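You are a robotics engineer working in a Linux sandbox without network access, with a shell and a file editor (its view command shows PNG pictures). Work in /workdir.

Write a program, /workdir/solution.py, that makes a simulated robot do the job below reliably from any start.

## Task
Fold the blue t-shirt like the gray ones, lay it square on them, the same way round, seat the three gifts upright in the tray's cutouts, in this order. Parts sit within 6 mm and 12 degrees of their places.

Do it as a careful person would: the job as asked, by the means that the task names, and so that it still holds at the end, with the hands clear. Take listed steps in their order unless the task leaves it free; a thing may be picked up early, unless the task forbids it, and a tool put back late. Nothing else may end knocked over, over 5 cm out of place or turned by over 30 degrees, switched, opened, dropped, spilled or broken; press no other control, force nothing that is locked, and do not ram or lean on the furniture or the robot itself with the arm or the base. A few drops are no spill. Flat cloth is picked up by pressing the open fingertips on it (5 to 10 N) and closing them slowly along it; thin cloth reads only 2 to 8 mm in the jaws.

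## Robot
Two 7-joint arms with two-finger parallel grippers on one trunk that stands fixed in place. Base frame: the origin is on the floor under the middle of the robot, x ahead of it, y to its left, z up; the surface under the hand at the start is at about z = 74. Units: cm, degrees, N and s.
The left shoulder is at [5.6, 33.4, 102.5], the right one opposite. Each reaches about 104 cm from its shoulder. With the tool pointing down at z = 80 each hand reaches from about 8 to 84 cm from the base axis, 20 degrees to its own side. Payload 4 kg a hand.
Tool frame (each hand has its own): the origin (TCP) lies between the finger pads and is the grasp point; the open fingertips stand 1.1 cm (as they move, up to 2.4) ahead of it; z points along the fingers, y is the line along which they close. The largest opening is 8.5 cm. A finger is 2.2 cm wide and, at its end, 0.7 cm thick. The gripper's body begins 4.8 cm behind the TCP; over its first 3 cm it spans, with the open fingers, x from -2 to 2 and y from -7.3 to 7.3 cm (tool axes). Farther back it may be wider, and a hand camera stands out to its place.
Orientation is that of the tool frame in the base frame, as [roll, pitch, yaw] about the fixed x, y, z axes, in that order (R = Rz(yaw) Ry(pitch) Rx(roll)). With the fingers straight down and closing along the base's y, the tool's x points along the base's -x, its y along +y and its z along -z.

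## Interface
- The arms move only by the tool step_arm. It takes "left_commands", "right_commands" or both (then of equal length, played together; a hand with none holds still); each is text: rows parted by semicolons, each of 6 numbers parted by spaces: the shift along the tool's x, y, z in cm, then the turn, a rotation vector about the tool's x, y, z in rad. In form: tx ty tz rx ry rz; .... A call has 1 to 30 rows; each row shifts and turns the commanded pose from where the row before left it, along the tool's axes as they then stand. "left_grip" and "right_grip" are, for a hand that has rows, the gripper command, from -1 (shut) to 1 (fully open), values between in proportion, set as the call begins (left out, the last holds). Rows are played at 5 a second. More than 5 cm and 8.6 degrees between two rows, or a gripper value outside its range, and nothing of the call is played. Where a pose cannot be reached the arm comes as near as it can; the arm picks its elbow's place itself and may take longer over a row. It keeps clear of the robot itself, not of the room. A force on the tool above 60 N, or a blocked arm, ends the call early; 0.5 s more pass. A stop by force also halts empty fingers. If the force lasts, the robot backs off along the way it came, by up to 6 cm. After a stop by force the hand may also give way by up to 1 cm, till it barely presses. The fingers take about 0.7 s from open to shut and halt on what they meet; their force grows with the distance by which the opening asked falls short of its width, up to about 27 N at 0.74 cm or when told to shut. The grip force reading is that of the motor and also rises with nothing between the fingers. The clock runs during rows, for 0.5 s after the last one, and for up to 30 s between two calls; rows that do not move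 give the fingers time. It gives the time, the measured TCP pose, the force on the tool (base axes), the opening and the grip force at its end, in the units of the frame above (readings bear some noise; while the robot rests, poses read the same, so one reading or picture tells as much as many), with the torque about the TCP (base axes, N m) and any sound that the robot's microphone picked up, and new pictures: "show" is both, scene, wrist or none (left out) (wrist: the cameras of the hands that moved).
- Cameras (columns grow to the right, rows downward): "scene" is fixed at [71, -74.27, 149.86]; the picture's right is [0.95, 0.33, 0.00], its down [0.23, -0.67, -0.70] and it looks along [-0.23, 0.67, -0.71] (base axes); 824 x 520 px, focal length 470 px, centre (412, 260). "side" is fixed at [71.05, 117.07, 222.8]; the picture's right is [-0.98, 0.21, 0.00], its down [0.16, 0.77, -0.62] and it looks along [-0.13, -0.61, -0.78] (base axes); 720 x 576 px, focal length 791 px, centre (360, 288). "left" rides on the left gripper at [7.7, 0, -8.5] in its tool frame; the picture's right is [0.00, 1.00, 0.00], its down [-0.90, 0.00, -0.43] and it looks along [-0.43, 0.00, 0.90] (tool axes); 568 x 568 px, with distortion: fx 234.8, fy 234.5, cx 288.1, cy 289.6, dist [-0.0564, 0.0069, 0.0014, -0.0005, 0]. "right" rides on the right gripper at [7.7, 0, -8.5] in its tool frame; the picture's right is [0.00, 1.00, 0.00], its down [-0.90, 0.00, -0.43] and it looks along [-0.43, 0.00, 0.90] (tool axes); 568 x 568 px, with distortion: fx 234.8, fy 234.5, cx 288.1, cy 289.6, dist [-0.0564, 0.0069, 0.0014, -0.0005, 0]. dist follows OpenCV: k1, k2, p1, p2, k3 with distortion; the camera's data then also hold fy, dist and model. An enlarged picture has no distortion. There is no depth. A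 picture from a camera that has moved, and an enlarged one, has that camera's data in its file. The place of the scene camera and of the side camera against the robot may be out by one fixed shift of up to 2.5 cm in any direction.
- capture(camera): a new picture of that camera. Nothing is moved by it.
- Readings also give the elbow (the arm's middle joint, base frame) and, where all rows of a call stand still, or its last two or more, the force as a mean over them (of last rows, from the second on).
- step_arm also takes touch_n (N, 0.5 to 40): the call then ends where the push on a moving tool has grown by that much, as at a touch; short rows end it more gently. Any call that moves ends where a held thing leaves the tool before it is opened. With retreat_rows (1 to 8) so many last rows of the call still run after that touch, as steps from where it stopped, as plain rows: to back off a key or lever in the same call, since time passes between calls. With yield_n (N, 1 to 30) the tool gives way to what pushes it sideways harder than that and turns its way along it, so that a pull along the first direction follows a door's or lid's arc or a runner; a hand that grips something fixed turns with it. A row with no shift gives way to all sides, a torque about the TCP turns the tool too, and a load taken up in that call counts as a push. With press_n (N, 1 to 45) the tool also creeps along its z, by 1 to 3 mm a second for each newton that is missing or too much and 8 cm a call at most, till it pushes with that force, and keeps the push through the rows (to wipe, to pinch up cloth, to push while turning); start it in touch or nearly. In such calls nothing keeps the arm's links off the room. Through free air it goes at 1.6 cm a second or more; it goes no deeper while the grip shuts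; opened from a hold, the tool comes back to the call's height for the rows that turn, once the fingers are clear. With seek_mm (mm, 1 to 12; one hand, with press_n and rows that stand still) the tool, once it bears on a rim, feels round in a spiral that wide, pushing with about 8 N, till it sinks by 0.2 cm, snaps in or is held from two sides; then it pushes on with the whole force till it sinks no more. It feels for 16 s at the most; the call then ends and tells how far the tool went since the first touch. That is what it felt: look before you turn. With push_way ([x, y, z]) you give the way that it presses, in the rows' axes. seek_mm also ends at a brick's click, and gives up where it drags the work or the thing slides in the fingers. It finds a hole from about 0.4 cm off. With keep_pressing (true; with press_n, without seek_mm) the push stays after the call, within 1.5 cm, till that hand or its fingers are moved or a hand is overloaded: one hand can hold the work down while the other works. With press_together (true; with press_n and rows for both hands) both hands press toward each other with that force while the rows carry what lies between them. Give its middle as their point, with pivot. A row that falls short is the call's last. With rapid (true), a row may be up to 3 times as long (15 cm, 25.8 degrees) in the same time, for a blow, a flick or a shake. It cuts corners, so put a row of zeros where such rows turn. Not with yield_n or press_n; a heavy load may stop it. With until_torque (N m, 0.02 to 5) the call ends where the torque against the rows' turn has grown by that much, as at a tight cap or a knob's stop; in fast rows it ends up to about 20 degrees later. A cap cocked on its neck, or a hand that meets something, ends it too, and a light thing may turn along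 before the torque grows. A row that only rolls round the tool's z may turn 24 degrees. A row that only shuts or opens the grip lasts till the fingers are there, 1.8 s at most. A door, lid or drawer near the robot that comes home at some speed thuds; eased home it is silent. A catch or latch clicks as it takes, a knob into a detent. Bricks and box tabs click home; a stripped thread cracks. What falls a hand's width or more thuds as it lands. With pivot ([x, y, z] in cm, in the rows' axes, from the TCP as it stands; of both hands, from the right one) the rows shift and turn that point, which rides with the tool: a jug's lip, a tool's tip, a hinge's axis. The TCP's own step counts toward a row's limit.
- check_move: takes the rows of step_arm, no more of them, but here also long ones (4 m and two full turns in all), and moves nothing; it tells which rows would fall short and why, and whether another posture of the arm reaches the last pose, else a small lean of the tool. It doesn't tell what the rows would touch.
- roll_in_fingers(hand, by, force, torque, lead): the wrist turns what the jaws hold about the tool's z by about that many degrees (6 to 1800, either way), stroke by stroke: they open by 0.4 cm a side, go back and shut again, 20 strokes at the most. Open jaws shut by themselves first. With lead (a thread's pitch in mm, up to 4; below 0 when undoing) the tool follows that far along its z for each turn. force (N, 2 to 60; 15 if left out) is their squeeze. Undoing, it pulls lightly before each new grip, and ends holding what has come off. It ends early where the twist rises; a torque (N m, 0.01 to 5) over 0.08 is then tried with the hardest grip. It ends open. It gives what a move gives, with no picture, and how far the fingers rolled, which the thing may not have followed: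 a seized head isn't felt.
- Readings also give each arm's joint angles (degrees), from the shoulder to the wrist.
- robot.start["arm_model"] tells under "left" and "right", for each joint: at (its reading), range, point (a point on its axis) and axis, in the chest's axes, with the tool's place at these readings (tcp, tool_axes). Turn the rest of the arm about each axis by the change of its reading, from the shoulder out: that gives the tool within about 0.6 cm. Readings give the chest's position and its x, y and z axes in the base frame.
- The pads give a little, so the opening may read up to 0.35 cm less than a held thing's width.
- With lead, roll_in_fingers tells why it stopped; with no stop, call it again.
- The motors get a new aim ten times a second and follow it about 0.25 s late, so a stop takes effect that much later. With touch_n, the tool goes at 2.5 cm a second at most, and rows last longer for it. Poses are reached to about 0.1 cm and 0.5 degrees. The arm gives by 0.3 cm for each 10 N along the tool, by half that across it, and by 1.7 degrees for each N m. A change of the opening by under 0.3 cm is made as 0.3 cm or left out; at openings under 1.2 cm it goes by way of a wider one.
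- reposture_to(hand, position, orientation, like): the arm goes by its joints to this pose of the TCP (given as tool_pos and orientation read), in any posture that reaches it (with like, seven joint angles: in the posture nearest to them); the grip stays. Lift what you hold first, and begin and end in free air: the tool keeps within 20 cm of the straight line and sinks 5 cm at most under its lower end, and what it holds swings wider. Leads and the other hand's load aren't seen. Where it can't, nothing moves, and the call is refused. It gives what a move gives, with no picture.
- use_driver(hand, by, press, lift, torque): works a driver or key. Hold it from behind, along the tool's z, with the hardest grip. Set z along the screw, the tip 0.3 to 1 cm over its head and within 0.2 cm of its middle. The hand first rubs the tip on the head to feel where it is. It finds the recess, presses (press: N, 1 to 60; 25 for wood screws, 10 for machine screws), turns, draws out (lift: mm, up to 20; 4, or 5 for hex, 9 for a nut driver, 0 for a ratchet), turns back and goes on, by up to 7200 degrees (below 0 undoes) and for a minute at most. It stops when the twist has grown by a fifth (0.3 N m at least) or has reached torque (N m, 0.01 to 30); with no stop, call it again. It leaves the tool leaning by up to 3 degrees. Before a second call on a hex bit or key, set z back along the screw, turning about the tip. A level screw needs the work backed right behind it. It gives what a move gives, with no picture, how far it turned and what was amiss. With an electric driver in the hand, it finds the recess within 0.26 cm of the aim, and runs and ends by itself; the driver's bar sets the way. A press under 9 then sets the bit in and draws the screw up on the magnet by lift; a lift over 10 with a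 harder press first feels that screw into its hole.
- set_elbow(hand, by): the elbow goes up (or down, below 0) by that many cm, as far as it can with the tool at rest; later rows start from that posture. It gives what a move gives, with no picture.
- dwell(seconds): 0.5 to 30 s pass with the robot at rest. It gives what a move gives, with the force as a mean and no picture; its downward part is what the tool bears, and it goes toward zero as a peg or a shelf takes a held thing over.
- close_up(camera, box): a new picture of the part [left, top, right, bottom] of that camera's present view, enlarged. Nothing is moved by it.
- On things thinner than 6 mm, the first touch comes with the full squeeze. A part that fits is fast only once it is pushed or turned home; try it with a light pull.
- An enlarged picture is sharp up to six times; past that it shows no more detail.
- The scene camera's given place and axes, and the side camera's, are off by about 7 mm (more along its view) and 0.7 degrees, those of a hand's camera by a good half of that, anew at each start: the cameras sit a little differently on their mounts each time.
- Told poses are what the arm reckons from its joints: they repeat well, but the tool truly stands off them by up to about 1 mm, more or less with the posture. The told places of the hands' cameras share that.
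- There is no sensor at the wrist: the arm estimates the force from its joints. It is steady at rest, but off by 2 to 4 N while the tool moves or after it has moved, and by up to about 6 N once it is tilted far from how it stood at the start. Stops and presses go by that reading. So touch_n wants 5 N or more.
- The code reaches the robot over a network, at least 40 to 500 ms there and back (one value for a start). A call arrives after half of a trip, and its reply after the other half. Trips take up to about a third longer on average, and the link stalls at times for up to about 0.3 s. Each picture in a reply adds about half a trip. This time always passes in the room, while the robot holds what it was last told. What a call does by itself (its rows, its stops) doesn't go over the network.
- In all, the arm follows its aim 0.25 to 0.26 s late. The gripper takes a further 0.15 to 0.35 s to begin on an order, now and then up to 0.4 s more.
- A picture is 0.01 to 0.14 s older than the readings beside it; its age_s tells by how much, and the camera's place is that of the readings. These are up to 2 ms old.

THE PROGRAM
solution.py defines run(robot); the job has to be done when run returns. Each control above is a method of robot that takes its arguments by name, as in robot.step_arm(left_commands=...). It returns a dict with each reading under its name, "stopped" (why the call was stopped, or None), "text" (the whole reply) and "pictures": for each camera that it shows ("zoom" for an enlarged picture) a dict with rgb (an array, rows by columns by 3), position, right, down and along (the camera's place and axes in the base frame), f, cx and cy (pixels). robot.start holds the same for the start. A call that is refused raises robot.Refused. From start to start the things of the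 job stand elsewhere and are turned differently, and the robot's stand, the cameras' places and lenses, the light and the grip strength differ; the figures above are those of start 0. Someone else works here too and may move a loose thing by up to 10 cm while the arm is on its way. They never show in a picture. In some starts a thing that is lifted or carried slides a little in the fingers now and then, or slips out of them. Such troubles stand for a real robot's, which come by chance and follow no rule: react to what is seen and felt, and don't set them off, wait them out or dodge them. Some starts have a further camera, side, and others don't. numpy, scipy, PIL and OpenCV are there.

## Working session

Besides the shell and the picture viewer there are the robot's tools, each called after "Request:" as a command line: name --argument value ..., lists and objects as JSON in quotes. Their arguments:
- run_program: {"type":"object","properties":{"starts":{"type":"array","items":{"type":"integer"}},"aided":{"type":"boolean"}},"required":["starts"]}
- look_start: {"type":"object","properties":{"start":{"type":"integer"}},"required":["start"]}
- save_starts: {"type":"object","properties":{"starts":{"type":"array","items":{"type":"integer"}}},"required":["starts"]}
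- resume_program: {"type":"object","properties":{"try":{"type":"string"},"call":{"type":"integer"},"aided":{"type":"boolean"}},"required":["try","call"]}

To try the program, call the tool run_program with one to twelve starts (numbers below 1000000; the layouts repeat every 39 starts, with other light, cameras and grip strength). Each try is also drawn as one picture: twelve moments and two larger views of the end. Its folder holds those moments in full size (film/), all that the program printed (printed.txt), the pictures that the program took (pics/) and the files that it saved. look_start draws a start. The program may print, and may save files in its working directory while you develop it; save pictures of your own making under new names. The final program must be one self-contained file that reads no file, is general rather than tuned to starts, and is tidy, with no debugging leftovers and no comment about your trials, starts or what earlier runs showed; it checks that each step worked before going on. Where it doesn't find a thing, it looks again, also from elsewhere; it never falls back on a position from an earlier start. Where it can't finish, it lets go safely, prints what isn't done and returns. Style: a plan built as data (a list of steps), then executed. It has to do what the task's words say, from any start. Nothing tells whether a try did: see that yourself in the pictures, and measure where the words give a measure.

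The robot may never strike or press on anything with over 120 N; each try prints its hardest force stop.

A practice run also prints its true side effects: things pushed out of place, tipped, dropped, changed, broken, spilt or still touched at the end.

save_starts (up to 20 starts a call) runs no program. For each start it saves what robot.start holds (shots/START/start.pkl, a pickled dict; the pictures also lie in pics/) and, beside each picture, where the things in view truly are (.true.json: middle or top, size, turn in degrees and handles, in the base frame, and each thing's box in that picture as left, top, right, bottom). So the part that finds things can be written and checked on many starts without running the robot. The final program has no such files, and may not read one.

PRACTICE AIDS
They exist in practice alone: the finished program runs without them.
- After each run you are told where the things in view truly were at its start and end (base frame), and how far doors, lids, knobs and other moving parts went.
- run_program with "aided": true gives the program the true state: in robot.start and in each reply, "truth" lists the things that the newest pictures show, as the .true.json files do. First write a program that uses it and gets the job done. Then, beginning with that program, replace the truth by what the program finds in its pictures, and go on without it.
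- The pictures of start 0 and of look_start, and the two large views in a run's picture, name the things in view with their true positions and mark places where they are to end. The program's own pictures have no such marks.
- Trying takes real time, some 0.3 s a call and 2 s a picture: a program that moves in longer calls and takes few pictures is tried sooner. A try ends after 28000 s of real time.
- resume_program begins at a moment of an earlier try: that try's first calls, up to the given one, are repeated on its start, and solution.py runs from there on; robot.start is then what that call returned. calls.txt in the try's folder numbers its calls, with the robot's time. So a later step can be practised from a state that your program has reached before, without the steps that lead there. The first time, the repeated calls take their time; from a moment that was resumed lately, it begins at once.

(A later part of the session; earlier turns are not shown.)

Request:
run_program --starts '[3512,3525,3050,3042,3069,3074]' --aided true

```text
start 3512: the program ran to its end; ended at 433 s after 169 calls; force stops 0; side effects: none; picture: runs/018_start3512/film.png
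truly, at the start (base frame, cm): blue t-shirt middle [47.3, 5.9, 77.2], its own corners (two of the hem, then the upper outer ends) [[39.4, 5.5, 74.1], [46.6, 6.4, 74.1], [52.2, -3.9, 74.1], [41.8, 13.6, 74.1]], the middle of its top edge [55.7, 3.7, 74.5], 21% lying open; gift tray middle [50.8, -37.3, 74.9], turned -99.0 degrees; soap tin middle [49.9, 49.8, 76.5], turned -179.0 degrees; coin purse middle [50.2, 37.3, 76.3], turned 109.0 degrees; suede brush middle [58.6, 35.3, 76.5], turned -18.0 degrees; gift board middle [52.8, 41.0, 74.6], turned -83.0 degrees; folded gray t-shirt middle [45.5, -36.5, 77.5], turned -98.0 degrees; folded gray t-shirt middle [46.0, -37.3, 75.4], turned -99.0 degrees
truly, at the end (base frame, cm): blue t-shirt middle [43.9, -36.4, 80.2], its own corners (two of the hem, then the upper outer ends) [[52.0, -34.0, 79.4], [49.4, -44.2, 79.5], [43.0, -43.6, 80.2], [43.5, -37.7, 80.5]], the middle of its top edge [56.3, -38.1, 78.7], 26% lying open; gift tray middle [50.8, -37.3, 74.9], turned -99.0 degrees; soap tin middle [49.9, 49.8, 76.5], turned -179.0 degrees; coin purse middle [50.2, 37.3, 76.3], turned 109.0 degrees; suede brush middle [58.6, 35.3, 76.5], turned -18.0 degrees; folded gray t-shirt middle [45.5, -36.5, 77.5], turned -98.0 degrees; folded gray t-shirt middle [46.0, -37.3, 75.4], turned -99.0 degrees; gift board middle [52.8, 41.0, 74.6], turned -83.0 degrees
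check that the shirt lies square: forced
The shirt lies folded on the pile and the three gifts are seated.

start 3525: the program ran to its end; ended at 761 s after 275 calls; force stops 0; side effects: none; picture: runs/018_start3525/film.png
truly, at the start (base frame, cm): blue t-shirt middle [69.2, -43.5, 77.2], its own corners (two of the hem, then the upper outer ends) [[77.1, -43.0, 74.1], [69.9, -43.9, 74.1], [64.2, -33.7, 74.1], [74.8, -51.1, 74.1]], the middle of its top edge [60.8, -41.3, 74.5], 20% lying open; gift tray middle [61.7, -15.7, 74.9], turned -97.0 degrees; soap tin middle [58.6, 55.5, 76.5], turned -108.0 degrees; coin purse middle [61.0, 45.4, 75.8], turned -85.0 degrees; suede brush middle [69.1, 65.0, 76.5], turned 171.0 degrees; folded gray t-shirt middle [56.4, -15.0, 77.5], turned -97.0 degrees; folded gray t-shirt middle [56.9, -15.7, 75.4], turned -98.0 degrees
truly, at the end (base frame, cm): blue t-shirt middle [53.9, -15.1, 80.0], its own corners (two of the hem, then the upper outer ends) [[61.8, -10.2, 78.8], [63.8, -24.0, 79.4], [58.0, -13.0, 80.7], [57.1, -18.5, 80.0]], the middle of its top edge [63.8, -18.7, 79.1], 26% lying open; gift tray middle [61.8, -15.7, 74.9], turned -97.0 degrees; soap tin middle [58.6, 55.5, 76.5], turned -108.0 degrees; coin purse middle [61.0, 45.4, 75.8], turned -85.0 degrees; suede brush middle [69.1, 65.0, 76.5], turned 171.0 degrees; folded gray t-shirt middle [56.4, -15.0, 77.5], turned -97.0 degrees; folded gray t-shirt middle [56.9, -15.7, 75.4], turned -98.0 degrees
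check that the shirt lies square: forced
spreading the shirt: the left hand holds no cloth
The shirt lies folded on the pile and the three gifts are seated.

start 3050: the program ran to its end; ended at 273 s after 110 calls; force stops 0; side effects: none; picture: runs/018_start3050/film.png
truly, at the start (base frame, cm): blue t-shirt middle [47.3, 15.9, 77.2], its own corners (two of the hem, then the upper outer ends) [[39.4, 15.5, 74.1], [46.6, 16.4, 74.1], [52.2, 6.1, 74.1], [41.8, 23.6, 74.1]], the middle of its top edge [55.7, 13.7, 74.5], 21% lying open; gift tray middle [61.2, -18.3, 74.9], turned -16.0 degrees; soap tin middle [63.7, 42.6, 76.1], turned -31.0 degrees; coin purse middle [49.7, 56.1, 76.3], turned 75.0 degrees; suede brush middle [61.0, 57.8, 76.5], turned 74.0 degrees; gift board middle [53.0, 49.5, 74.6], turned -90.0 degrees; folded gray t-shirt middle [59.8, -23.5, 77.5], turned -16.0 degrees
truly, at the end (base frame, cm): blue t-shirt middle [58.5, -24.6, 80.0], its own corners (two of the hem, then the upper outer ends) [[56.5, -17.0, 78.7], [63.9, -17.8, 78.8], [57.0, -23.1, 81.7], [57.7, -25.2, 79.5]], the middle of its top edge [62.7, -12.9, 78.7], 27% lying open; gift tray middle [61.2, -18.3, 74.9], turned -16.0 degrees; soap tin middle [63.7, 42.6, 76.1], turned -31.0 degrees; coin purse middle [49.7, 56.1, 76.3], turned 75.0 degrees; suede brush middle [61.0, 57.8, 76.5], turned 74.0 degrees; folded gray t-shirt middle [59.8, -23.5, 77.5], turned -16.0 degrees; folded gray t-shirt middle [60.2, -23.0, 75.4], turned -16.0 degrees
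The shirt lies folded on the pile and the three gifts are seated.

start 3042: the program ran to its end; ended at 267 s after 100 calls; force stops 0; side effects: none; picture: runs/018_start3042/film.png
truly, at the start (base frame, cm): blue t-shirt middle [52.3, 5.9, 77.2], its own corners (two of the hem, then the upper outer ends) [[44.4, 5.5, 74.1], [51.6, 6.4, 74.1], [57.2, -3.9, 74.1], [46.8, 13.6, 74.1]], the middle of its top edge [60.7, 3.7, 74.5], 21% lying open; gift tray middle [63.9, -24.9, 74.9], turned 174.0 degrees; soap tin middle [59.6, 48.1, 76.5], turned -96.0 degrees; coin purse middle [60.2, 31.4, 76.3], turned -107.0 degrees; suede brush middle [59.9, 41.1, 76.5], turned 105.0 degrees; gift board middle [55.4, 39.6, 74.6], turned -89.0 degrees; folded gray t-shirt middle [64.3, -19.6, 77.5], turned 175.0 degrees; folded gray t-shirt middle [63.9, -20.1, 75.4], turned 174.0 degrees
truly, at the end (base frame, cm): blue t-shirt middle [65.2, -18.1, 79.8], its own corners (two of the hem, then the upper outer ends) [[73.3, -27.0, 77.6], [59.2, -22.8, 79.2], [65.2, -17.8, 81.2], [63.4, -23.5, 79.4]], the middle of its top edge [63.8, -30.3, 78.7], 30% lying open; gift tray middle [63.9, -24.9, 74.9], turned 174.0 degrees; soap tin middle [59.6, 48.1, 76.5], turned -96.0 degrees; coin purse middle [60.2, 31.4, 76.3], turned -107.0 degrees; suede brush middle [59.9, 41.1, 76.5], turned 105.0 degrees; folded gray t-shirt middle [64.4, -19.6, 77.5], turned 175.0 degrees; folded gray t-shirt middle [63.9, -20.1, 75.4], turned 174.0 degrees; gift board middle [55.4, 39.6, 74.6], turned -89.0 degrees
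The shirt lies folded on the pile and the three gifts are seated.

start 3069: the program ran to its end; ended at 360 s after 126 calls; force stops 0; side effects: none; picture: runs/018_start3069/film.png
truly, at the start (base frame, cm): blue t-shirt middle [57.4, -48.4, 77.2], its own corners (two of the hem, then the upper outer ends) [[65.3, -48.2, 74.1], [58.1, -48.8, 74.1], [52.7, -38.4, 74.1], [62.7, -56.2, 74.1]], the middle of its top edge [49.1, -45.9, 74.5], 20% lying open; gift tray middle [51.6, -17.8, 74.9], turned -80.0 degrees; soap tin middle [51.8, 58.4, 76.0], turned -79.0 degrees; coin purse middle [51.8, 48.1, 76.3], turned -80.0 degrees; suede brush middle [61.4, 57.7, 76.4], turned 18.0 degrees; folded gray t-shirt middle [46.4, -18.8, 77.5], turned -80.0 degrees; folded gray t-shirt middle [47.1, -18.1, 75.4], turned -80.0 degrees; gift board middle [52.6, 47.2, 74.6], turned -89.0 degrees
truly, at the end (base frame, cm): blue t-shirt middle [45.3, -20.3, 80.0], its own corners (two of the hem, then the upper outer ends) [[52.4, -13.1, 78.7], [53.1, -20.2, 78.8], [47.5, -19.4, 81.4], [47.8, -25.5, 79.9]], the middle of its top edge [57.8, -19.1, 78.7], 26% lying open; gift tray middle [51.8, -18.4, 74.9], turned -79.0 degrees; soap tin middle [51.8, 58.4, 76.0], turned -79.0 degrees; coin purse middle [51.8, 48.1, 76.3], turned -80.0 degrees; suede brush middle [61.4, 57.7, 76.4], turned 18.0 degrees; folded gray t-shirt middle [46.5, -19.4, 77.5], turned -79.0 degrees; folded gray t-shirt middle [47.2, -18.8, 75.4], turned -79.0 degrees; gift board middle [52.6, 47.2, 74.6], turned -89.0 degrees
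The shirt lies folded on the pile and the three gifts are seated.

start 3074: the program ran to its end; ended at 362 s after 135 calls; force stops 0; side effects: none; picture: runs/018_start3074/film.png
truly, at the start (base frame, cm): blue t-shirt middle [52.3, -53.5, 77.2], its own corners (two of the hem, then the upper outer ends) [[60.2, -52.9, 74.1], [53.0, -53.9, 74.1], [47.2, -43.8, 74.1], [58.0, -61.1, 74.1]], the middle of its top edge [43.9, -51.4, 74.5], 20% lying open; gift tray middle [47.0, -25.5, 74.9], turned -98.0 degrees; soap tin middle [63.0, 37.5, 76.0], turned -65.0 degrees; coin purse middle [43.2, 38.0, 76.3], turned 141.0 degrees; suede brush middle [45.9, 53.9, 76.2], turned 179.0 degrees; folded gray t-shirt middle [41.7, -24.9, 77.5], turned -97.0 degrees; folded gray t-shirt middle [42.2, -25.6, 75.4], turned -98.0 degrees; gift board middle [51.9, 43.0, 74.6], turned -91.0 degrees
truly, at the end (base frame, cm): blue t-shirt middle [40.0, -24.2, 79.9], its own corners (two of the hem, then the upper outer ends) [[48.8, -21.3, 78.9], [47.6, -32.6, 78.7], [43.3, -22.7, 80.3], [40.6, -21.9, 79.0]], the middle of its top edge [51.5, -25.6, 78.7], 29% lying open; gift tray middle [47.0, -25.5, 74.9], turned -98.0 degrees; soap tin middle [63.0, 37.5, 76.0], turned -65.0 degrees; coin purse middle [43.2, 38.0, 76.3], turned 141.0 degrees; suede brush middle [45.9, 53.9, 76.2], turned 179.0 degrees; folded gray t-shirt middle [41.7, -24.9, 77.5], turned -97.0 degrees; folded gray t-shirt middle [42.2, -25.6, 75.4], turned -98.0 degrees; gift board middle [51.9, 43.0, 74.6], turned -91.0 degrees
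The shirt lies folded on the pile and the three gifts are seated.
```

```bash
cd /workdir; ls runs | tail -8; wc -l src/*.py; for r in runs/018*; do echo "## $r"; grep -E "^(EXPECT|TRUTH|==)" $r/log.txt | cut -c1-170; done
```

```text
017_start3021
017_start3029
018_start3042
018_start3050
018_start3069
018_start3074
018_start3512
018_start3525
  305 src/a_core.py
  162 src/b_view.py
  102 src/c_table.py
  119 src/d_shirt.py
  137 src/d_things.py
  156 src/e_cloth.py
  120 src/f_job.py
  325 src/g_fold.py
  243 src/h_gifts.py
   68 src/i_plan.py
 1737 total
## runs/018_start3042
== look over the table
== calibrate the left camera
== calibrate the right camera
== spread the shirt out face down
== fold the shirt's right side in
EXPECT the right fold off 0.5..1.3 allowed 2.0
EXPECT the right fold's lower end off -0.4..-0.2 allowed 3.0
== fold the shirt's left side in
EXPECT the left fold off -0.8..0.3 allowed 2.0
EXPECT the left fold's lower end off -1.9..-0.1 allowed 3.0
== check the shirt's width
EXPECT the width off [-1.4] allowed 1.4
EXPECT the collar off [-0.1] allowed 1.5
== fold the shirt's hem up
EXPECT the folded size off [-0.4, -1.5] allowed 1.9
EXPECT a loose end off [0.3] allowed 1.4
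== lay the shirt on the pile
== pat the shirt smooth
== check that the shirt lies square
EXPECT the shirt's size off [-0.9, 1.1] allowed 2.5
EXPECT a corner off [0.9, 0.1, 0.0, 0.4, -0.3, 1.6, 0.6, 1.3] allowed 2.5
EXPECT a loose end off [0.7] allowed 1.5
TRUTH {'name': 'blue t-shirt', 'centre': [65.2, -18.1, 80.0], 'corners': [[55.4, -27.8, 79.5], [74.9, -29.5, 79.3], [74.0, -11.0, 79.6], [58.1, -8.1, 80.4]], 'top_z': 83.
TRUTH {'name': 'folded gray t-shirt', 'centre': [64.4, -19.6, 77.5], 'size': [18.9, 22.9, 2.1], 'yaw': 175.0, 'tilt': 0, 'foot_top_z': [76.5, 78.6]}
== pat middle
TRUTH {'name': 'blue t-shirt', 'centre': [65.2, -18.1, 79.9], 'corners': [[55.4, -27.8, 79.5], [74.9, -29.5, 79.3], [74.0, -11.0, 79.5], [58.4, -7.4, 80.3]], 'top_z': 82.
TRUTH {'name': 'folded gray t-shirt', 'centre': [64.4, -19.6, 77.5], 'size': [18.9, 22.9, 2.1], 'yaw': 175.0, 'tilt': 0, 'foot_top_z': [76.5, 78.6]}
== pat chest
TRUTH {'name': 'blue t-shirt', 'centre': [65.2, -18.1, 79.8], 'corners': [[55.3, -27.9, 79.4], [74.9, -29.5, 79.4], [74.0, -11.0, 79.6], [58.4, -7.3, 80.2]], 'top_z': 82.
TRUTH {'name': 'folded gray t-shirt', 'centre': [64.4, -19.6, 77.5], 'size': [18.9, 22.9, 2.1], 'yaw': 175.0, 'tilt': 0, 'foot_top_z': [76.5, 78.6]}
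## runs/018_start3050
== look over the table
== calibrate the left camera
== calibrate the right camera
== spread the shirt out face down
== fold the shirt's right side in
EXPECT the right fold off -0.3..0.1 allowed 2.0
EXPECT the right fold's lower end off -0.9..-0.1 allowed 3.0
== fold the shirt's left side in
EXPECT the left fold off -0.5..-0.2 allowed 2.0
EXPECT the left fold's lower end off -1.4..0.6 allowed 3.0
== check the shirt's width
EXPECT the width off [-0.4] allowed 1.4
EXPECT the collar off [0.2] allowed 1.5
== fold the shirt's hem up
EXPECT the folded size off [-0.5, -1.2] allowed 1.9
EXPECT a loose end off [0.3] allowed 1.4
== lay the shirt on the pile
== pat the shirt smooth
== check that the shirt lies square
EXPECT the shirt's size off [-0.0, -1.1] allowed 2.5
EXPECT a corner off [0.2, 1.7, 0.1, 0.8, 0.9, -0.4, 0.9, 0.5] allowed 2.5
EXPECT a loose end off [0.2] allowed 1.5
TRUTH {'name': 'blue t-shirt', 'centre': [58.5, -24.6, 80.1], 'corners': [[49.0, -30.9, 80.3], [64.4, -35.2, 79.3], [70.3, -17.0, 79.1], [54.5, -11.4, 78.4]], 'top_z': 83
TRUTH {'name': 'folded gray t-shirt', 'centre': [59.8, -23.5, 77.5], 'size': [18.9, 22.9, 2.1], 'yaw': -16.0, 'tilt': 0, 'foot_top_z': [76.5, 78.6]}
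== pat middle
TRUTH {'name': 'blue t-shirt', 'centre': [58.5, -24.6, 80.1], 'corners': [[48.6, -30.2, 81.1], [64.4, -35.3, 79.1], [70.3, -17.0, 79.1], [54.5, -11.4, 78.4]], 'top_z': 82
TRUTH {'name': 'folded gray t-shirt', 'centre': [59.8, -23.5, 77.5], 'size': [18.9, 22.9, 2.1], 'yaw': -16.0, 'tilt': 0, 'foot_top_z': [76.5, 78.6]}
== pat chest
TRUTH {'name': 'blue t-shirt', 'centre': [58.5, -24.6, 80.0], 'corners': [[48.4, -30.3, 80.8], [64.4, -35.3, 79.0], [70.4, -16.9, 79.3], [54.8, -11.1, 78.5]], 'top_z': 82
TRUTH {'name': 'folded gray t-shirt', 'centre': [59.8, -23.5, 77.5], 'size': [18.9, 22.9, 2.1], 'yaw': -16.0, 'tilt': 0, 'foot_top_z': [76.5, 78.6]}
## runs/018_start3069
== look over the table
== calibrate the left camera
== calibrate the right camera
== spread the shirt out face down
== fold the shirt's right side in
EXPECT the right fold off 1.1..1.1 allowed 2.0
EXPECT the right fold's lower end off 0.3..0.3 allowed 3.0
== fold the shirt's left side in
EXPECT the left fold off -0.8..-0.4 allowed 2.0
EXPECT the left fold's lower end off -0.9..0.4 allowed 3.0
== check the shirt's width
EXPECT the width off [-2.4] allowed 1.4
EXPECT the collar off [0.0] allowed 1.5
== fold the shirt's hem up
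EXPECT the folded size off [-0.6, -2.8] allowed 1.9
EXPECT a loose end off [0.4] allowed 1.4
== lay the shirt on the pile
== pat the shirt smooth
== check that the shirt lies square
EXPECT the shirt's size off [0.6, -1.4] allowed 2.5
EXPECT a corner off [0.2, 0.7, 0.8, 0.7, 0.9, -0.7, 0.3, -0.6] allowed 2.5
EXPECT a loose end off [0.7] allowed 1.5
TRUTH {'name': 'blue t-shirt', 'centre': [45.3, -20.4, 80.1], 'corners': [[34.9, -14.6, 79.7], [37.8, -28.8, 80.6], [59.2, -24.5, 78.3], [56.4, -12.3, 79.0]], 'top_z': 82
TRUTH {'name': 'folded gray t-shirt', 'centre': [46.5, -19.5, 77.5], 'size': [18.9, 22.9, 2.1], 'yaw': -79.0, 'tilt': 0, 'foot_top_z': [76.5, 78.6]}
== pat middle
TRUTH {'name': 'blue t-shirt', 'centre': [45.3, -20.3, 80.1], 'corners': [[34.6, -14.9, 80.5], [37.6, -28.8, 80.4], [59.1, -24.4, 78.3], [56.4, -12.3, 79.0]], 'top_z': 82
TRUTH {'name': 'folded gray t-shirt', 'centre': [46.5, -19.4, 77.5], 'size': [18.9, 22.9, 2.1], 'yaw': -79.0, 'tilt': 0, 'foot_top_z': [76.5, 78.6]}
== pat chest
TRUTH {'name': 'blue t-shirt', 'centre': [45.3, -20.3, 80.0], 'corners': [[34.5, -14.9, 80.5], [37.5, -28.8, 80.3], [59.5, -24.3, 78.8], [51.6, -8.8, 78.9]], 'top_z': 82.
TRUTH {'name': 'folded gray t-shirt', 'centre': [46.5, -19.4, 77.5], 'size': [18.9, 22.9, 2.1], 'yaw': -79.0, 'tilt': 0, 'foot_top_z': [76.5, 78.6]}
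## runs/018_start3074
== look over the table
== calibrate the left camera
== calibrate the right camera
== spread the shirt out face down
== fold the shirt's right side in
EXPECT the right fold off -0.3..0.1 allowed 2.0
EXPECT the right fold's lower end off -0.6..-0.5 allowed 3.0
== fold the shirt's left side in
EXPECT the left fold off 0.7..1.5 allowed 2.0
EXPECT the left fold's lower end off 0.5..1.4 allowed 3.0
== check the shirt's width
EXPECT the width off [0.6] allowed 1.4
EXPECT the collar off [-0.5] allowed 1.5
== fold the shirt's hem up
EXPECT the folded size off [0.0, 0.3] allowed 1.9
EXPECT a loose end off [0.1] allowed 1.4
== lay the shirt on the pile
== pat the shirt smooth
== check that the shirt lies square
EXPECT the shirt's size off [-0.1, 1.0] allowed 2.5
EXPECT a corner off [-0.0, -0.4, -0.2, -0.3, -0.3, 0.7, -0.2, 0.6] allowed 2.5
EXPECT a loose end off [0.4] allowed 1.5
TRUTH {'name': 'blue t-shirt', 'centre': [39.9, -24.2, 80.0], 'corners': [[30.5, -31.9, 80.1], [49.3, -35.1, 78.6], [50.8, -16.6, 79.3], [32.0, -14.4, 79.8]], 'top_z': 82
TRUTH {'name': 'folded gray t-shirt', 'centre': [41.7, -24.9, 77.5], 'size': [18.9, 22.9, 2.1], 'yaw': -97.0, 'tilt': 0, 'foot_top_z': [76.5, 78.6]}
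== pat middle
TRUTH {'name': 'blue t-shirt', 'centre': [39.9, -24.2, 80.0], 'corners': [[30.4, -31.9, 80.0], [49.3, -35.1, 78.6], [50.8, -16.6, 79.3], [31.9, -14.5, 79.9]], 'top_z': 82
TRUTH {'name': 'folded gray t-shirt', 'centre': [41.7, -24.9, 77.5], 'size': [18.9, 22.9, 2.1], 'yaw': -97.0, 'tilt': 0, 'foot_top_z': [76.5, 78.6]}
== pat chest
TRUTH {'name': 'blue t-shirt', 'centre': [40.0, -24.2, 79.9], 'corners': [[30.4, -31.9, 80.0], [49.2, -35.4, 78.6], [51.0, -16.7, 79.6], [31.9, -14.5, 79.8]], 'top_z': 82
TRUTH {'name': 'folded gray t-shirt', 'centre': [41.7, -24.9, 77.5], 'size': [18.9, 22.9, 2.1], 'yaw': -97.0, 'tilt': 0, 'foot_top_z': [76.5, 78.6]}
## runs/018_start3512
== look over the table
== calibrate the left camera
== calibrate the right camera
== spread the shirt out face down
== fold the shirt's right side in
EXPECT the right fold off -1.2..-0.0 allowed 2.0
EXPECT the right fold's lower end off -0.8..0.3 allowed 3.0
== fold the shirt's left side in
EXPECT the left fold off -0.4..-0.1 allowed 2.0
EXPECT the left fold's lower end off 0.1..0.5 allowed 3.0
== check the shirt's width
EXPECT the width off [-0.5] allowed 1.4
EXPECT the collar off [0.6] allowed 1.5
== fold the shirt's hem up
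EXPECT the folded size off [0.1, -1.0] allowed 1.9
EXPECT a loose end off [0.4] allowed 1.4
== lay the shirt on the pile
== pat the shirt smooth
== check that the shirt lies square
EXPECT the shirt's size off [-0.4, -1.6] allowed 2.5
EXPECT a corner off [0.4, 0.5, -0.0, -0.1, 0.5, -1.7, 0.9, -1.1] allowed 2.5
EXPECT a loose end off [0.7] allowed 1.5
TRUTH {'name': 'blue t-shirt', 'centre': [44.2, -37.0, 80.3], 'corners': [[34.2, -43.0, 80.0], [56.5, -44.7, 78.7], [57.0, -31.9, 79.2], [37.2, -27.3, 80.1]], 'top_z': 83
TRUTH {'name': 'folded gray t-shirt', 'centre': [45.5, -36.5, 77.5], 'size': [18.9, 22.9, 2.1], 'yaw': -98.0, 'tilt': 0, 'foot_top_z': [76.5, 78.6]}
== spread the shirt out face down
== fold the shirt's right side in
EXPECT the right fold off -0.3..0.4 allowed 2.0
EXPECT the right fold's lower end off -1.1..-0.3 allowed 3.0
== fold the shirt's left side in
EXPECT the left fold off -0.4..-0.1 allowed 2.0
EXPECT the left fold's lower end off -0.2..0.4 allowed 3.0
== check the shirt's width
EXPECT the width off [-0.4] allowed 1.4
EXPECT the collar off [-0.3] allowed 1.5
== fold the shirt's hem up
EXPECT the folded size off [-0.4, -0.9] allowed 1.9
EXPECT a loose end off [0.4] allowed 1.4
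== lay the shirt on the pile
== pat the shirt smooth
== check that the shirt lies square
EXPECT the shirt's size off [-1.1, -0.0] allowed 2.5
EXPECT a corner off [0.1, -0.1, -0.9, -1.0, -0.2, -1.0, 0.9, -0.1] allowed 2.5
EXPECT a loose end off [0.9] allowed 1.5
TRUTH {'name': 'blue t-shirt', 'centre': [43.9, -36.4, 80.2], 'corners': [[34.4, -42.5, 80.4], [53.7, -45.1, 78.7], [56.0, -30.4, 79.9], [36.9, -26.8, 79.9]], 'top_z': 82
TRUTH {'name': 'folded gray t-shirt', 'centre': [45.5, -36.5, 77.5], 'size': [18.9, 22.9, 2.1], 'yaw': -98.0, 'tilt': 0, 'foot_top_z': [76.5, 78.6]}
## runs/018_start3525
== look over the table
== calibrate the left camera
== calibrate the right camera
== spread the shirt out face down
== fold the shirt's right side in
EXPECT the right fold off -0.9..-0.6 allowed 2.0
EXPECT the right fold's lower end off -1.3..-0.5 allowed 3.0
== fold the shirt's left side in
EXPECT the left fold off 0.3..0.6 allowed 2.0
EXPECT the left fold's lower end off 0.4..1.2 allowed 3.0
== check the shirt's width
EXPECT the width off [0.6] allowed 1.4
EXPECT the collar off [1.2] allowed 1.5
== fold the shirt's hem up
EXPECT the folded size off [2.0, 0.2] allowed 1.9
EXPECT a loose end off [0.2] allowed 1.4
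== lay the shirt on the pile
== pat the shirt smooth
== check that the shirt lies square
EXPECT the shirt's size off [-0.7, -0.3] allowed 2.5
EXPECT a corner off [-0.9, 0.2, -1.6, -0.0, -1.4, -0.3, -0.7, -0.1] allowed 2.5
EXPECT a loose end off [0.3] allowed 1.5
TRUTH {'name': 'blue t-shirt', 'centre': [53.5, -14.8, 80.0], 'corners': [[43.6, -22.7, 80.1], [62.9, -23.7, 79.7], [64.7, -7.7, 79.3], [46.1, -5.0, 80.3]], 'top_z': 82.9
TRUTH {'name': 'folded gray t-shirt', 'centre': [56.4, -15.0, 77.5], 'size': [18.9, 22.9, 2.1], 'yaw': -97.0, 'tilt': 0, 'foot_top_z': [76.5, 78.6]}
== spread the shirt out face down
== fold the shirt's right side in
EXPECT the right fold off -0.2..0.0 allowed 2.0
EXPECT the right fold's lower end off -1.0..-0.7 allowed 3.0
== fold the shirt's left side in
EXPECT the left fold off -0.2..0.5 allowed 2.0
EXPECT the left fold's lower end off -0.5..1.5 allowed 3.0
== check the shirt's width
EXPECT the width off [-0.2] allowed 1.4
EXPECT the collar off [-0.4] allowed 1.5
== fold the shirt's hem up
EXPECT the folded size off [1.2, -0.5] allowed 1.9
EXPECT a loose end off [0.5] allowed 1.4
== lay the shirt on the pile
== pat the shirt smooth
== check that the shirt lies square
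EXPECT the shirt's size off [-1.2, 1.1] allowed 2.5
EXPECT a corner off [-1.4, -0.4, -2.8, -2.3, -1.0, -1.3, 0.3, 0.6] allowed 2.5
EXPECT a loose end off [0.6] allowed 1.5
TRUTH {'name': 'blue t-shirt', 'centre': [53.9, -15.1, 80.0], 'corners': [[44.2, -21.2, 80.0], [61.7, -27.1, 81.2], [64.5, -7.9, 79.7], [46.4, -4.6, 80.3]], 'top_z': 82.2
TRUTH {'name': 'folded gray t-shirt', 'centre': [56.4, -15.0, 77.5], 'size': [18.9, 22.9, 2.1], 'yaw': -97.0, 'tilt': 0, 'foot_top_z': [76.5, 78.6]}
```

```bash
cd /workdir; cat src/g_fold.py
```

```text
# ---------------------------------------------------------------- spreading the shirt

HANG_HEIGHT = TABLE + 46.0
FINGER_ROOM = 3.2           # a pinch keeps this far from the tray, the board and the gifts


def inner_points(job):
    return job.shirt.chart.xy[ndimage.binary_erosion(job.shirt.mask, job.shirt.chart.disc(1.5))]


def nearest_point(job, xy):
    return min(inner_points(job), key=lambda point: dist(point, xy))


def clear_point(job, xy, farthest=3.5):
    """This point of the shirt or, where that leaves the fingers no room, the nearest one that does; else None."""
    points = np.vstack([xy, inner_points(job)])
    gaps = np.where(job.room.clearance(points) >= FINGER_ROOM, np.linalg.norm(points - xy, axis=1), np.inf)
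    return points[gaps.argmin()] if gaps.min() < farthest else None


def corner_spot(job, corner):
    xy = clear_point(job, corner.inside(1.8))
    return None if xy is None else Spot(xy, bearing(corner.inward) + 90)


def either_way(first, second):
    return [{"left": first, "right": second}, {"left": second, "right": first}]


def hang_up(job, poses, longest, hover):
    """Pinches two points and holds the shirt up by them, taut, above the near end of the work place."""
    job.cloth.pinch(poses, job.shirt.middle, hover=hover)
    line = Line(job.cloth)
    above = np.minimum((line.middle[:2] + job.shirt.middle) / 2, [56, 90])
    line.carry([line.middle + [0, 0, 6], at(above, HANG_HEIGHT - 8)], step=4.5)
    line.carry([at((above + job.work.to_base([8, 0])) / 2, HANG_HEIGHT + 3), at(job.work.to_base([8, 0]), HANG_HEIGHT)],
               heading=job.work.angle, step=4.5)
    line.stretch(longest)
    return line


def hang_by_hem(job, hem, left_corner=None):
    first, second, frame = hem
    spots = [Spot(clear_point(job, corner.xy + 1.6 * unit(frame.origin - corner.xy) + 0.9 * way(frame.angle), np.inf),
                  frame.angle, care=0.5) for corner in (first, second)]
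    choices = either_way(*spots)
    if left_corner is not None:
        choices = [min(choices, key=lambda choice: dist(choice["left"].xy, left_corner))]
    else:
        choices = [choice for choice in choices if choice["left"].xy[1] > choice["right"].xy[1] - 10]
    turn = job.work.angle - wrap(bearing(choices[0]["left"].xy - choices[0]["right"].xy) - 90)
    return hang_up(job, job.cloth.plan_pinch(choices, turn=turn if len(choices) == 1 else 0.0), SHIRT_WIDTH + 2, 7.0)


def lay_flat(job, line):
    """Draws the hanging shirt out over the work place, collar first."""
    end = SHIRT_LENGTH - 2.0
    line.carry([at(job.work.to_base([u, 0]), TABLE + z)
                for u, z in ((-4, 45), (-4, 42), (14.5, 21), (end - 5.5, 5), (end, 1.3))], step=3.5)
    job.cloth.release(HANDS)


def lay_sideways(job, line):
    """Puts the hem down across the work place, so that the hands can swap corners; returns the right hand's corner."""
    towards = -1.0 if job.work.origin[1] > 0 else 1.0
    line.carry([at(job.work.to_base([20, -11 * towards]), HANG_HEIGHT - 1)], heading=job.work.angle + 90 * towards)
    line.carry([at(job.work.to_base([20, v * towards]), TABLE + z) for v, z in ((-6, 30), (0, 12), (9, 4), (13, 1.5))])
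    corner = job.cloth.tip("right")[:2]
    job.cloth.release(HANDS)
    return corner


def shake_out(job, corners):
    """Hangs the shirt up by two corners and lays it down again; returns where these have come to lie."""
    choices = [choice for choice in either_way(*(corner_spot(job, corner) for corner in corners))
               if choice["left"].xy[1] > choice["right"].xy[1] - 6]
    poses = job.cloth.plan_pinch(choices)
    if max(np.linalg.norm(pose.lean) for pose in poses.values()) > 37:
        raise OutOfReach("the corners are out of reach")
    line = hang_up(job, poses, 52.0, 14.0)
    line.carry([at(job.work.to_base([u, 0]), TABLE + z) for u, z in ((0, 42), (10, 26), (30, 10))])
    line.carry([at(job.work.to_base([41, 0]), TABLE + 2.5)], half=min(line.half, 15.0))
    places = [job.cloth.tip(hand)[:2] for hand in HANDS]
    job.cloth.release(HANDS)
    return places


def fetch(job, corners):
    """Lifts the shirt clear by one point, a corner if it can, and draws it out across the work place."""
    z = TABLE + 0.1
    if corners:
        spot = corner_spot(job, min(sharpest(corners), key=lambda corner: dist(corner.xy, job.work.origin)))
    else:
        spot = Spot(clear_point(job, nearest_point(job, job.work.origin), np.inf), 0.0, care=0.0)
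    if spot.xy is None:
        spot = Spot(nearest_point(job, job.tray.to_base(np.subtract(PILE_MIDDLE, (7, 0)))), job.tray.angle)
        z = PILE_TOP + 0.5
    hand = "left" if spot.xy[1] > job.work.origin[1] else "right"
    job.park([other(hand)])
    poses = job.cloth.plan_pinch([{hand: spot}], z)
    job.cloth.pinch(poses, job.shirt.middle, hover=14.0)
    above = np.minimum(job.shirt.middle, [52, 90])
    points = [job.cloth.tip(hand) + [0, 0, 8], at(above, TABLE + 45), at(above, TABLE + 60)]
    points += [at(job.work.to_base([u, v * SIDE[hand]]), TABLE + z)
               for u, v, z in ((8, 8, 60), (1, -12, 55), (3, -11, 46), (24, 0, 22), (45, 11, 2))]
    job.cloth.carry({hand: [(point, poses[hand].yaw) for point in points]}, step=4.5)
    job.cloth.release([hand])


def sharpest(corners):
    ranked = sorted(corners, key=lambda corner: -corner.sharpness)
    return ranked[:2] + [corner for corner in ranked[2:] if corner.sharpness > 63]


def pick_corners(corners, laid):
    """The two sharp corners farthest apart; or, after a pair was tried, the corner that hung lowest and its opposite."""
    if laid is None:
        return max(combinations(sharpest(corners), 2), key=lambda pair: dist(pair[0].xy, pair[1].xy))
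    across = way(bearing(laid[0] - laid[1]) + 90)
    new = max(corners, key=lambda corner: abs((corner.xy - laid[0]) @ across) + 0.1 * corner.sharpness)
    far = max(laid, key=lambda place: dist(place, new.xy))
    return new, min((corner for corner in corners if corner is not new),
                    key=lambda corner: dist(corner.xy, far) - 0.03 * corner.sharpness)


def spread_shirt(job):
    """Brings the shirt flat and face down into the work place, collar towards the robot."""
    laid = left_corner = None
    hem_tries, two_handed = 0, True
    for _ in range(18):
        shirt = job.look_at_shirt()
        flat, face_up = shirt.flat(1.4 + 0.3 * hem_tries), shirt.print_area > 5
        if flat and not face_up and abs(wrap(flat[0].angle - job.work.angle)) < 20 and dist(flat[0].origin, job.work.origin) < 7:
            job.shirt_frame, job.shirt_length = flat
            job.spreads += 1
            return
        corners = [corner for corner in shirt.corners if corner_spot(job, corner)]
        hems = [hem for hem in shirt.hems() if two_handed and hem[0] in corners and hem[1] in corners]
        in_line = hems and abs(wrap(hems[0][2].angle + 180 - job.work.angle)) < 20
        in_middle = job.room.clearance(shirt.middle) > 0 and shirt.middle[1] > job.tray.origin[1]
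        try:
            if in_line and face_up and shirt.area > 1150:
                left_corner, hem_tries = lay_sideways(job, hang_by_hem(job, hems[0])), 0
            elif hems and hem_tries < 3:
                hem_tries += 1
                lay_flat(job, hang_by_hem(job, hems[0], left_corner))
                laid = left_corner = None
            elif two_handed and in_middle and len(corners) > 1:
                hem_tries, left_corner = 0, None
                laid = shake_out(job, pick_corners(corners, laid))
            else:
                hem_tries, left_corner, laid = 0, None, None
                fetch(job, corners)
            job.shirt_xy, two_handed = job.work.to_base([21, 0]), True
        except Trouble as trouble:
            print(f"spreading the shirt: {trouble}")
            put_shirt_down(job)
            laid = left_corner = None
            two_handed = not isinstance(trouble, OutOfReach)
    raise Trouble("the shirt does not lie flat")


def put_shirt_down(job):
    """Lowers whatever cloth the hands still hold onto the work place and lets go."""
    arms = job.arms
    holding = [hand for hand in HANDS if HELD_WIDTH < arms.width(hand) < 1.5]
    high = any(job.cloth.tip(hand)[2] > TABLE + 12 for hand in holding)
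    if high and len(holding) == 1:
        hand = holding[0]
        job.park([other(hand)])
        points = [at(job.work.to_base([u, v * SIDE[hand]]), TABLE + z)
                  for u, v, z in ((10, 6, 58), (1, -12, 55), (3, -11, 46), (24, 0, 22), (45, 11, 2))]
        arms.move(arms.routes({hand: [(point, arms.aim[hand].yaw) for point in points]}, PINCH_AHEAD))
    elif high:
        arms.move(arms.routes({hand: [(at(job.work.to_base([u, 10 * SIDE[hand]]), TABLE + z), 0.0)
                                      for u, z in ((5, 45), (38, 3))] for hand in HANDS}, PINCH_AHEAD))
    job.cloth.release(HANDS)


# ---------------------------------------------------------------- folding the shirt

HALF_CHEST, HALF_HEM = 8.5, 7.7             # the hem end is narrower, so that it stays hidden under the chest
FOLD_TAKES = {"right": 0.9, "left": 0.4}    # a fold lies this much farther in than midway between pinch and release
SPREADS = (1.7, 1.1)        # the folded shirt grows by this much in length and width when it is laid on the pile
EDGE_FALLS = 3.7            # the edge that stands in the jaws falls over by this much when it is let go


def expect(job, what, measured, wanted, allowed):
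    """Checks a measure of the folded shirt; each time that it had to be spread out anew allows a little more."""
    off = np.max(np.abs(np.subtract(measured, wanted)))
    if off > allowed + 0.3 * (job.spreads - 1):
        raise Trouble(f"{what} is off by {off:.1f} cm")


def sleeve_spot(job, side):
    """The outermost point of the sleeve that leaves the fingers room, in the shirt's frame."""
    chart, frame = job.shirt.chart, job.shirt_frame
    xy = chart.xy[ndimage.binary_erosion(job.shirt.mask, chart.disc(2.6))]
    u, v = frame.to_local(xy).T
    merit = side * v - 0.25 * np.abs(u - 12.5) - 3 * np.maximum(FINGER_ROOM + 0.2 - job.room.clearance(xy), 0)
    return xy[np.argmax(np.where((u > 7) & (u < 20), merit, -np.inf))]


def hem_spot(job, side):
    """A point just inside the hem's corner."""
    uv = job.shirt_frame.to_local(job.shirt.ring) * [1, side]
    corner = uv[np.argmax(uv.sum(1))]
    return clear_point(job, job.shirt_frame.to_base((corner - [1.6, 0.7]) * [1, side]), np.inf)


def fold_side(job, hand):
    """Folds the sleeve and the side that lie towards this hand in over the back."""
    side, frame, cloth = SIDE[hand], job.shirt_frame, job.cloth
    sleeve, hem = Spot(sleeve_spot(job, side), frame.angle + 90, 0.8), Spot(hem_spot(job, side), frame.angle + 90, 0.2)
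    sleeve_goal, hem_goal = (
        at(frame.to_base(frame.to_local(spot.xy) * [1, -1] + [0, 2 * side * (half + FOLD_TAKES[hand])]), TABLE + z)
        for spot, half, z in ((sleeve, HALF_CHEST, 2.4 if hand == "left" else 1.6), (hem, HALF_HEM, 1.6)))
    poses = {}
    with suppress(OutOfReach):
        poses = cloth.plan_pinch(either_way(sleeve, hem))
    at_sleeve = min(poses, key=lambda each: dist(poses[each].p[:2], sleeve.xy), default=None)
    if (poses and abs(wrap(poses[at_sleeve].yaw - frame.angle, 180)) < 20
            and max(np.linalg.norm(pose.lean) for pose in poses.values()) < 33):
        cloth.pinch(poses, job.shirt.middle)
        cloth.fold({at_sleeve: sleeve_goal, other(at_sleeve): hem_goal}, 0.62)
    else:
        for goal in (sleeve_goal, hem_goal):
            if goal is hem_goal:
                job.look_at_shirt(TABLE + 0.8)
            spot = sleeve if goal is sleeve_goal else Spot(hem_spot(job, side), hem.across, hem.care)
            job.park([other(hand)])
            cloth.pinch(cloth.plan_pinch([{hand: spot}]), job.shirt.middle)
            cloth.fold({hand: goal}, 0.62)
    edge = job.look_at_shirt(TABLE + 0.8).sides(frame, 6, job.shirt_length - 4)[hand == "left"]
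    expect(job, f"the {hand} fold", edge[:18], side * HALF_CHEST, 2.0)
    expect(job, f"the {hand} fold's lower end", edge[18:], side * HALF_HEM, 3.0)


def check_strip(job):
    """Checks the width between both folds, and that the collar lies midway."""
    job.shirt_frame, _, width = job.shirt.squared(job.shirt_frame, 5, 24)
    expect(job, "the width", width, 2 * HALF_CHEST + 0.2, 1.4)
    expect(job, "the collar", job.shirt.neck(job.shirt_frame), 0.0, 1.5)


def end_spots(job, inset, **style):
    """A spot for each hand near the corners of the folded shirt's far end."""
    frame = job.shirt_frame
    u, v = frame.to_local(job.shirt.ring).T
    edges = dict(zip(("right", "left"), np.percentile(v[u > u.max() - 6], [6, 94])))
    spots = {}
    for hand in HANDS:
        across = edges[hand] - SIDE[hand] * 2.1
        end = min(u[np.abs(v - across) < 0.7].max(), job.shirt_length + 0.5)
        spots[hand] = Spot(frame.to_base([end - inset, across]), frame.angle + 180, care=0.35, **style)
    return spots


def sticking_out(uv, length, width):
    """How far the points reach beyond a rectangle of that size round the origin."""
    return max(np.max(np.abs(uv) - [length / 2, width / 2]), 0.0)


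def fold_hem_up(job):
    """Folds the lower part up over the back, to the length of the gray shirts."""
    frame, cloth = job.shirt_frame, job.cloth
    cloth.pinch(cloth.plan_pinch([end_spots(job, 1.4)]), job.shirt.middle, 4.0, thickness=0.2)
    held = {hand: frame.to_local(cloth.tip(hand)[:2]) for hand in HANDS}
    astray = np.mean([v for _, v in held.values()])
    cloth.fold({hand: at(frame.to_base([2 * (PILE_SIZE[0] + 1.1) - u, v - astray]), TABLE + 2.8)
                for hand, (u, v) in held.items()}, 0.72)
    shirt = job.look_at_shirt(TABLE + 1.6)
    job.shirt_frame, job.shirt_length, width = shirt.squared(frame, 6, 19)
    uv = job.shirt_frame.to_local(shirt.ring) - [job.shirt_length / 2, 0]
    expect(job, "the folded size", (job.shirt_length, width), np.subtract(PILE_SIZE, SPREADS), 1.9)
    expect(job, "a loose end", sticking_out(uv, job.shirt_length, width), 0.0, 1.4)


def locate_pile(job):
    hand = job.hover(job.tray.origin, 110)
    view = job.eyes.view(hand)
    job.tray = find_tray([view])
    job.pile = find_pile(job.eyes.zoom_on(hand, job.tray.origin, 22), job.tray)


def stack_shirt(job):
    """Takes the folded shirt by its fold, so that it turns face up, and lays it on the pile, collar first."""
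    locate_pile(job)
    frame, pile, cloth = job.shirt_frame, job.pile, job.cloth
    turn = wrap(pile.angle - frame.angle)
    cloth.pinch(cloth.plan_pinch([end_spots(job, 1.5, scoop=6)], TABLE + 0.3, turn), job.shirt.middle, 5.0,
                thickness=0.5)
    u = np.mean([frame.to_local(cloth.tip(hand)[:2])[0] for hand in HANDS])
    held = {hand: (frame.to_local(cloth.tip(hand)[:2])[1] + 0.2 * SIDE[hand], job.arms.aim[hand].yaw) for hand in HANDS}
    clear = PILE_TOP + 4.0
    cloth.carry({hand: [(at(frame.to_base([u * along, v]), z + u * up), yaw)
                        for along, up, z in ((0.9, 0.3, TABLE + 1), (0.55, 0.8, TABLE + 2), (0.4, 1, clear))]
                 for hand, (v, yaw) in held.items()}, step=3.5)
    collar, drag = u + EDGE_FALLS - (job.shirt_length + SPREADS[0]) / 2, 2.0
    Line(cloth).carry([at(pile.to_base([collar + drag, 0]), clear + u)], frame.angle + turn, step=3.5)
    cloth.carry({hand: [(at(pile.to_base([collar + drag * up - u * along, v]), PILE_TOP + 1.6 + u * up), yaw + turn)
                        for along, up in ((0, 1), (0.35, 0.72), (0.7, 0.36), (0.9, 0.12), (1, 0))]
                 for hand, (v, yaw) in held.items()}, step=2.5)
    cloth.release(HANDS, 5.0)
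    job.shirt_xy = pile.origin


def smooth_shirt(job):
    """Pats down the corners by which the shirt was carried."""
    pile = job.pile
    job.cloth.pat({hand: Spot(pile.to_base([2.3 - PILE_SIZE[0] / 2, 6.5 * SIDE[hand]]), pile.angle + 180, care=0.35)
                   for hand in HANDS}, PILE_TOP + 0.7)


def check_stack(job):
    """Checks that the shirt lies face up, with its edges over those of the pile and its collar in the middle."""
    shirt, pile = job.look_at_shirt(PILE_TOP + 1.2), job.pile
    if shirt.print_area < 5:
        raise Trouble("the shirt does not lie face up")
    frame, length, width = shirt.squared(Frame(pile.to_base([PILE_SIZE[0] / 2, 0]), pile.angle + 180), 6, 19)
    corners = pile.to_local(frame.to_base(rectangle(length, width) + [length / 2, 0]))
    expect(job, "the shirt's size", (length, width), PILE_SIZE, 2.5)
    expect(job, "a corner", corners, -rectangle(*PILE_SIZE), 2.5)
    expect(job, "a loose end", sticking_out(frame.to_local(shirt.ring) - [length / 2, 0], length, width), 0.0, 1.5)
```

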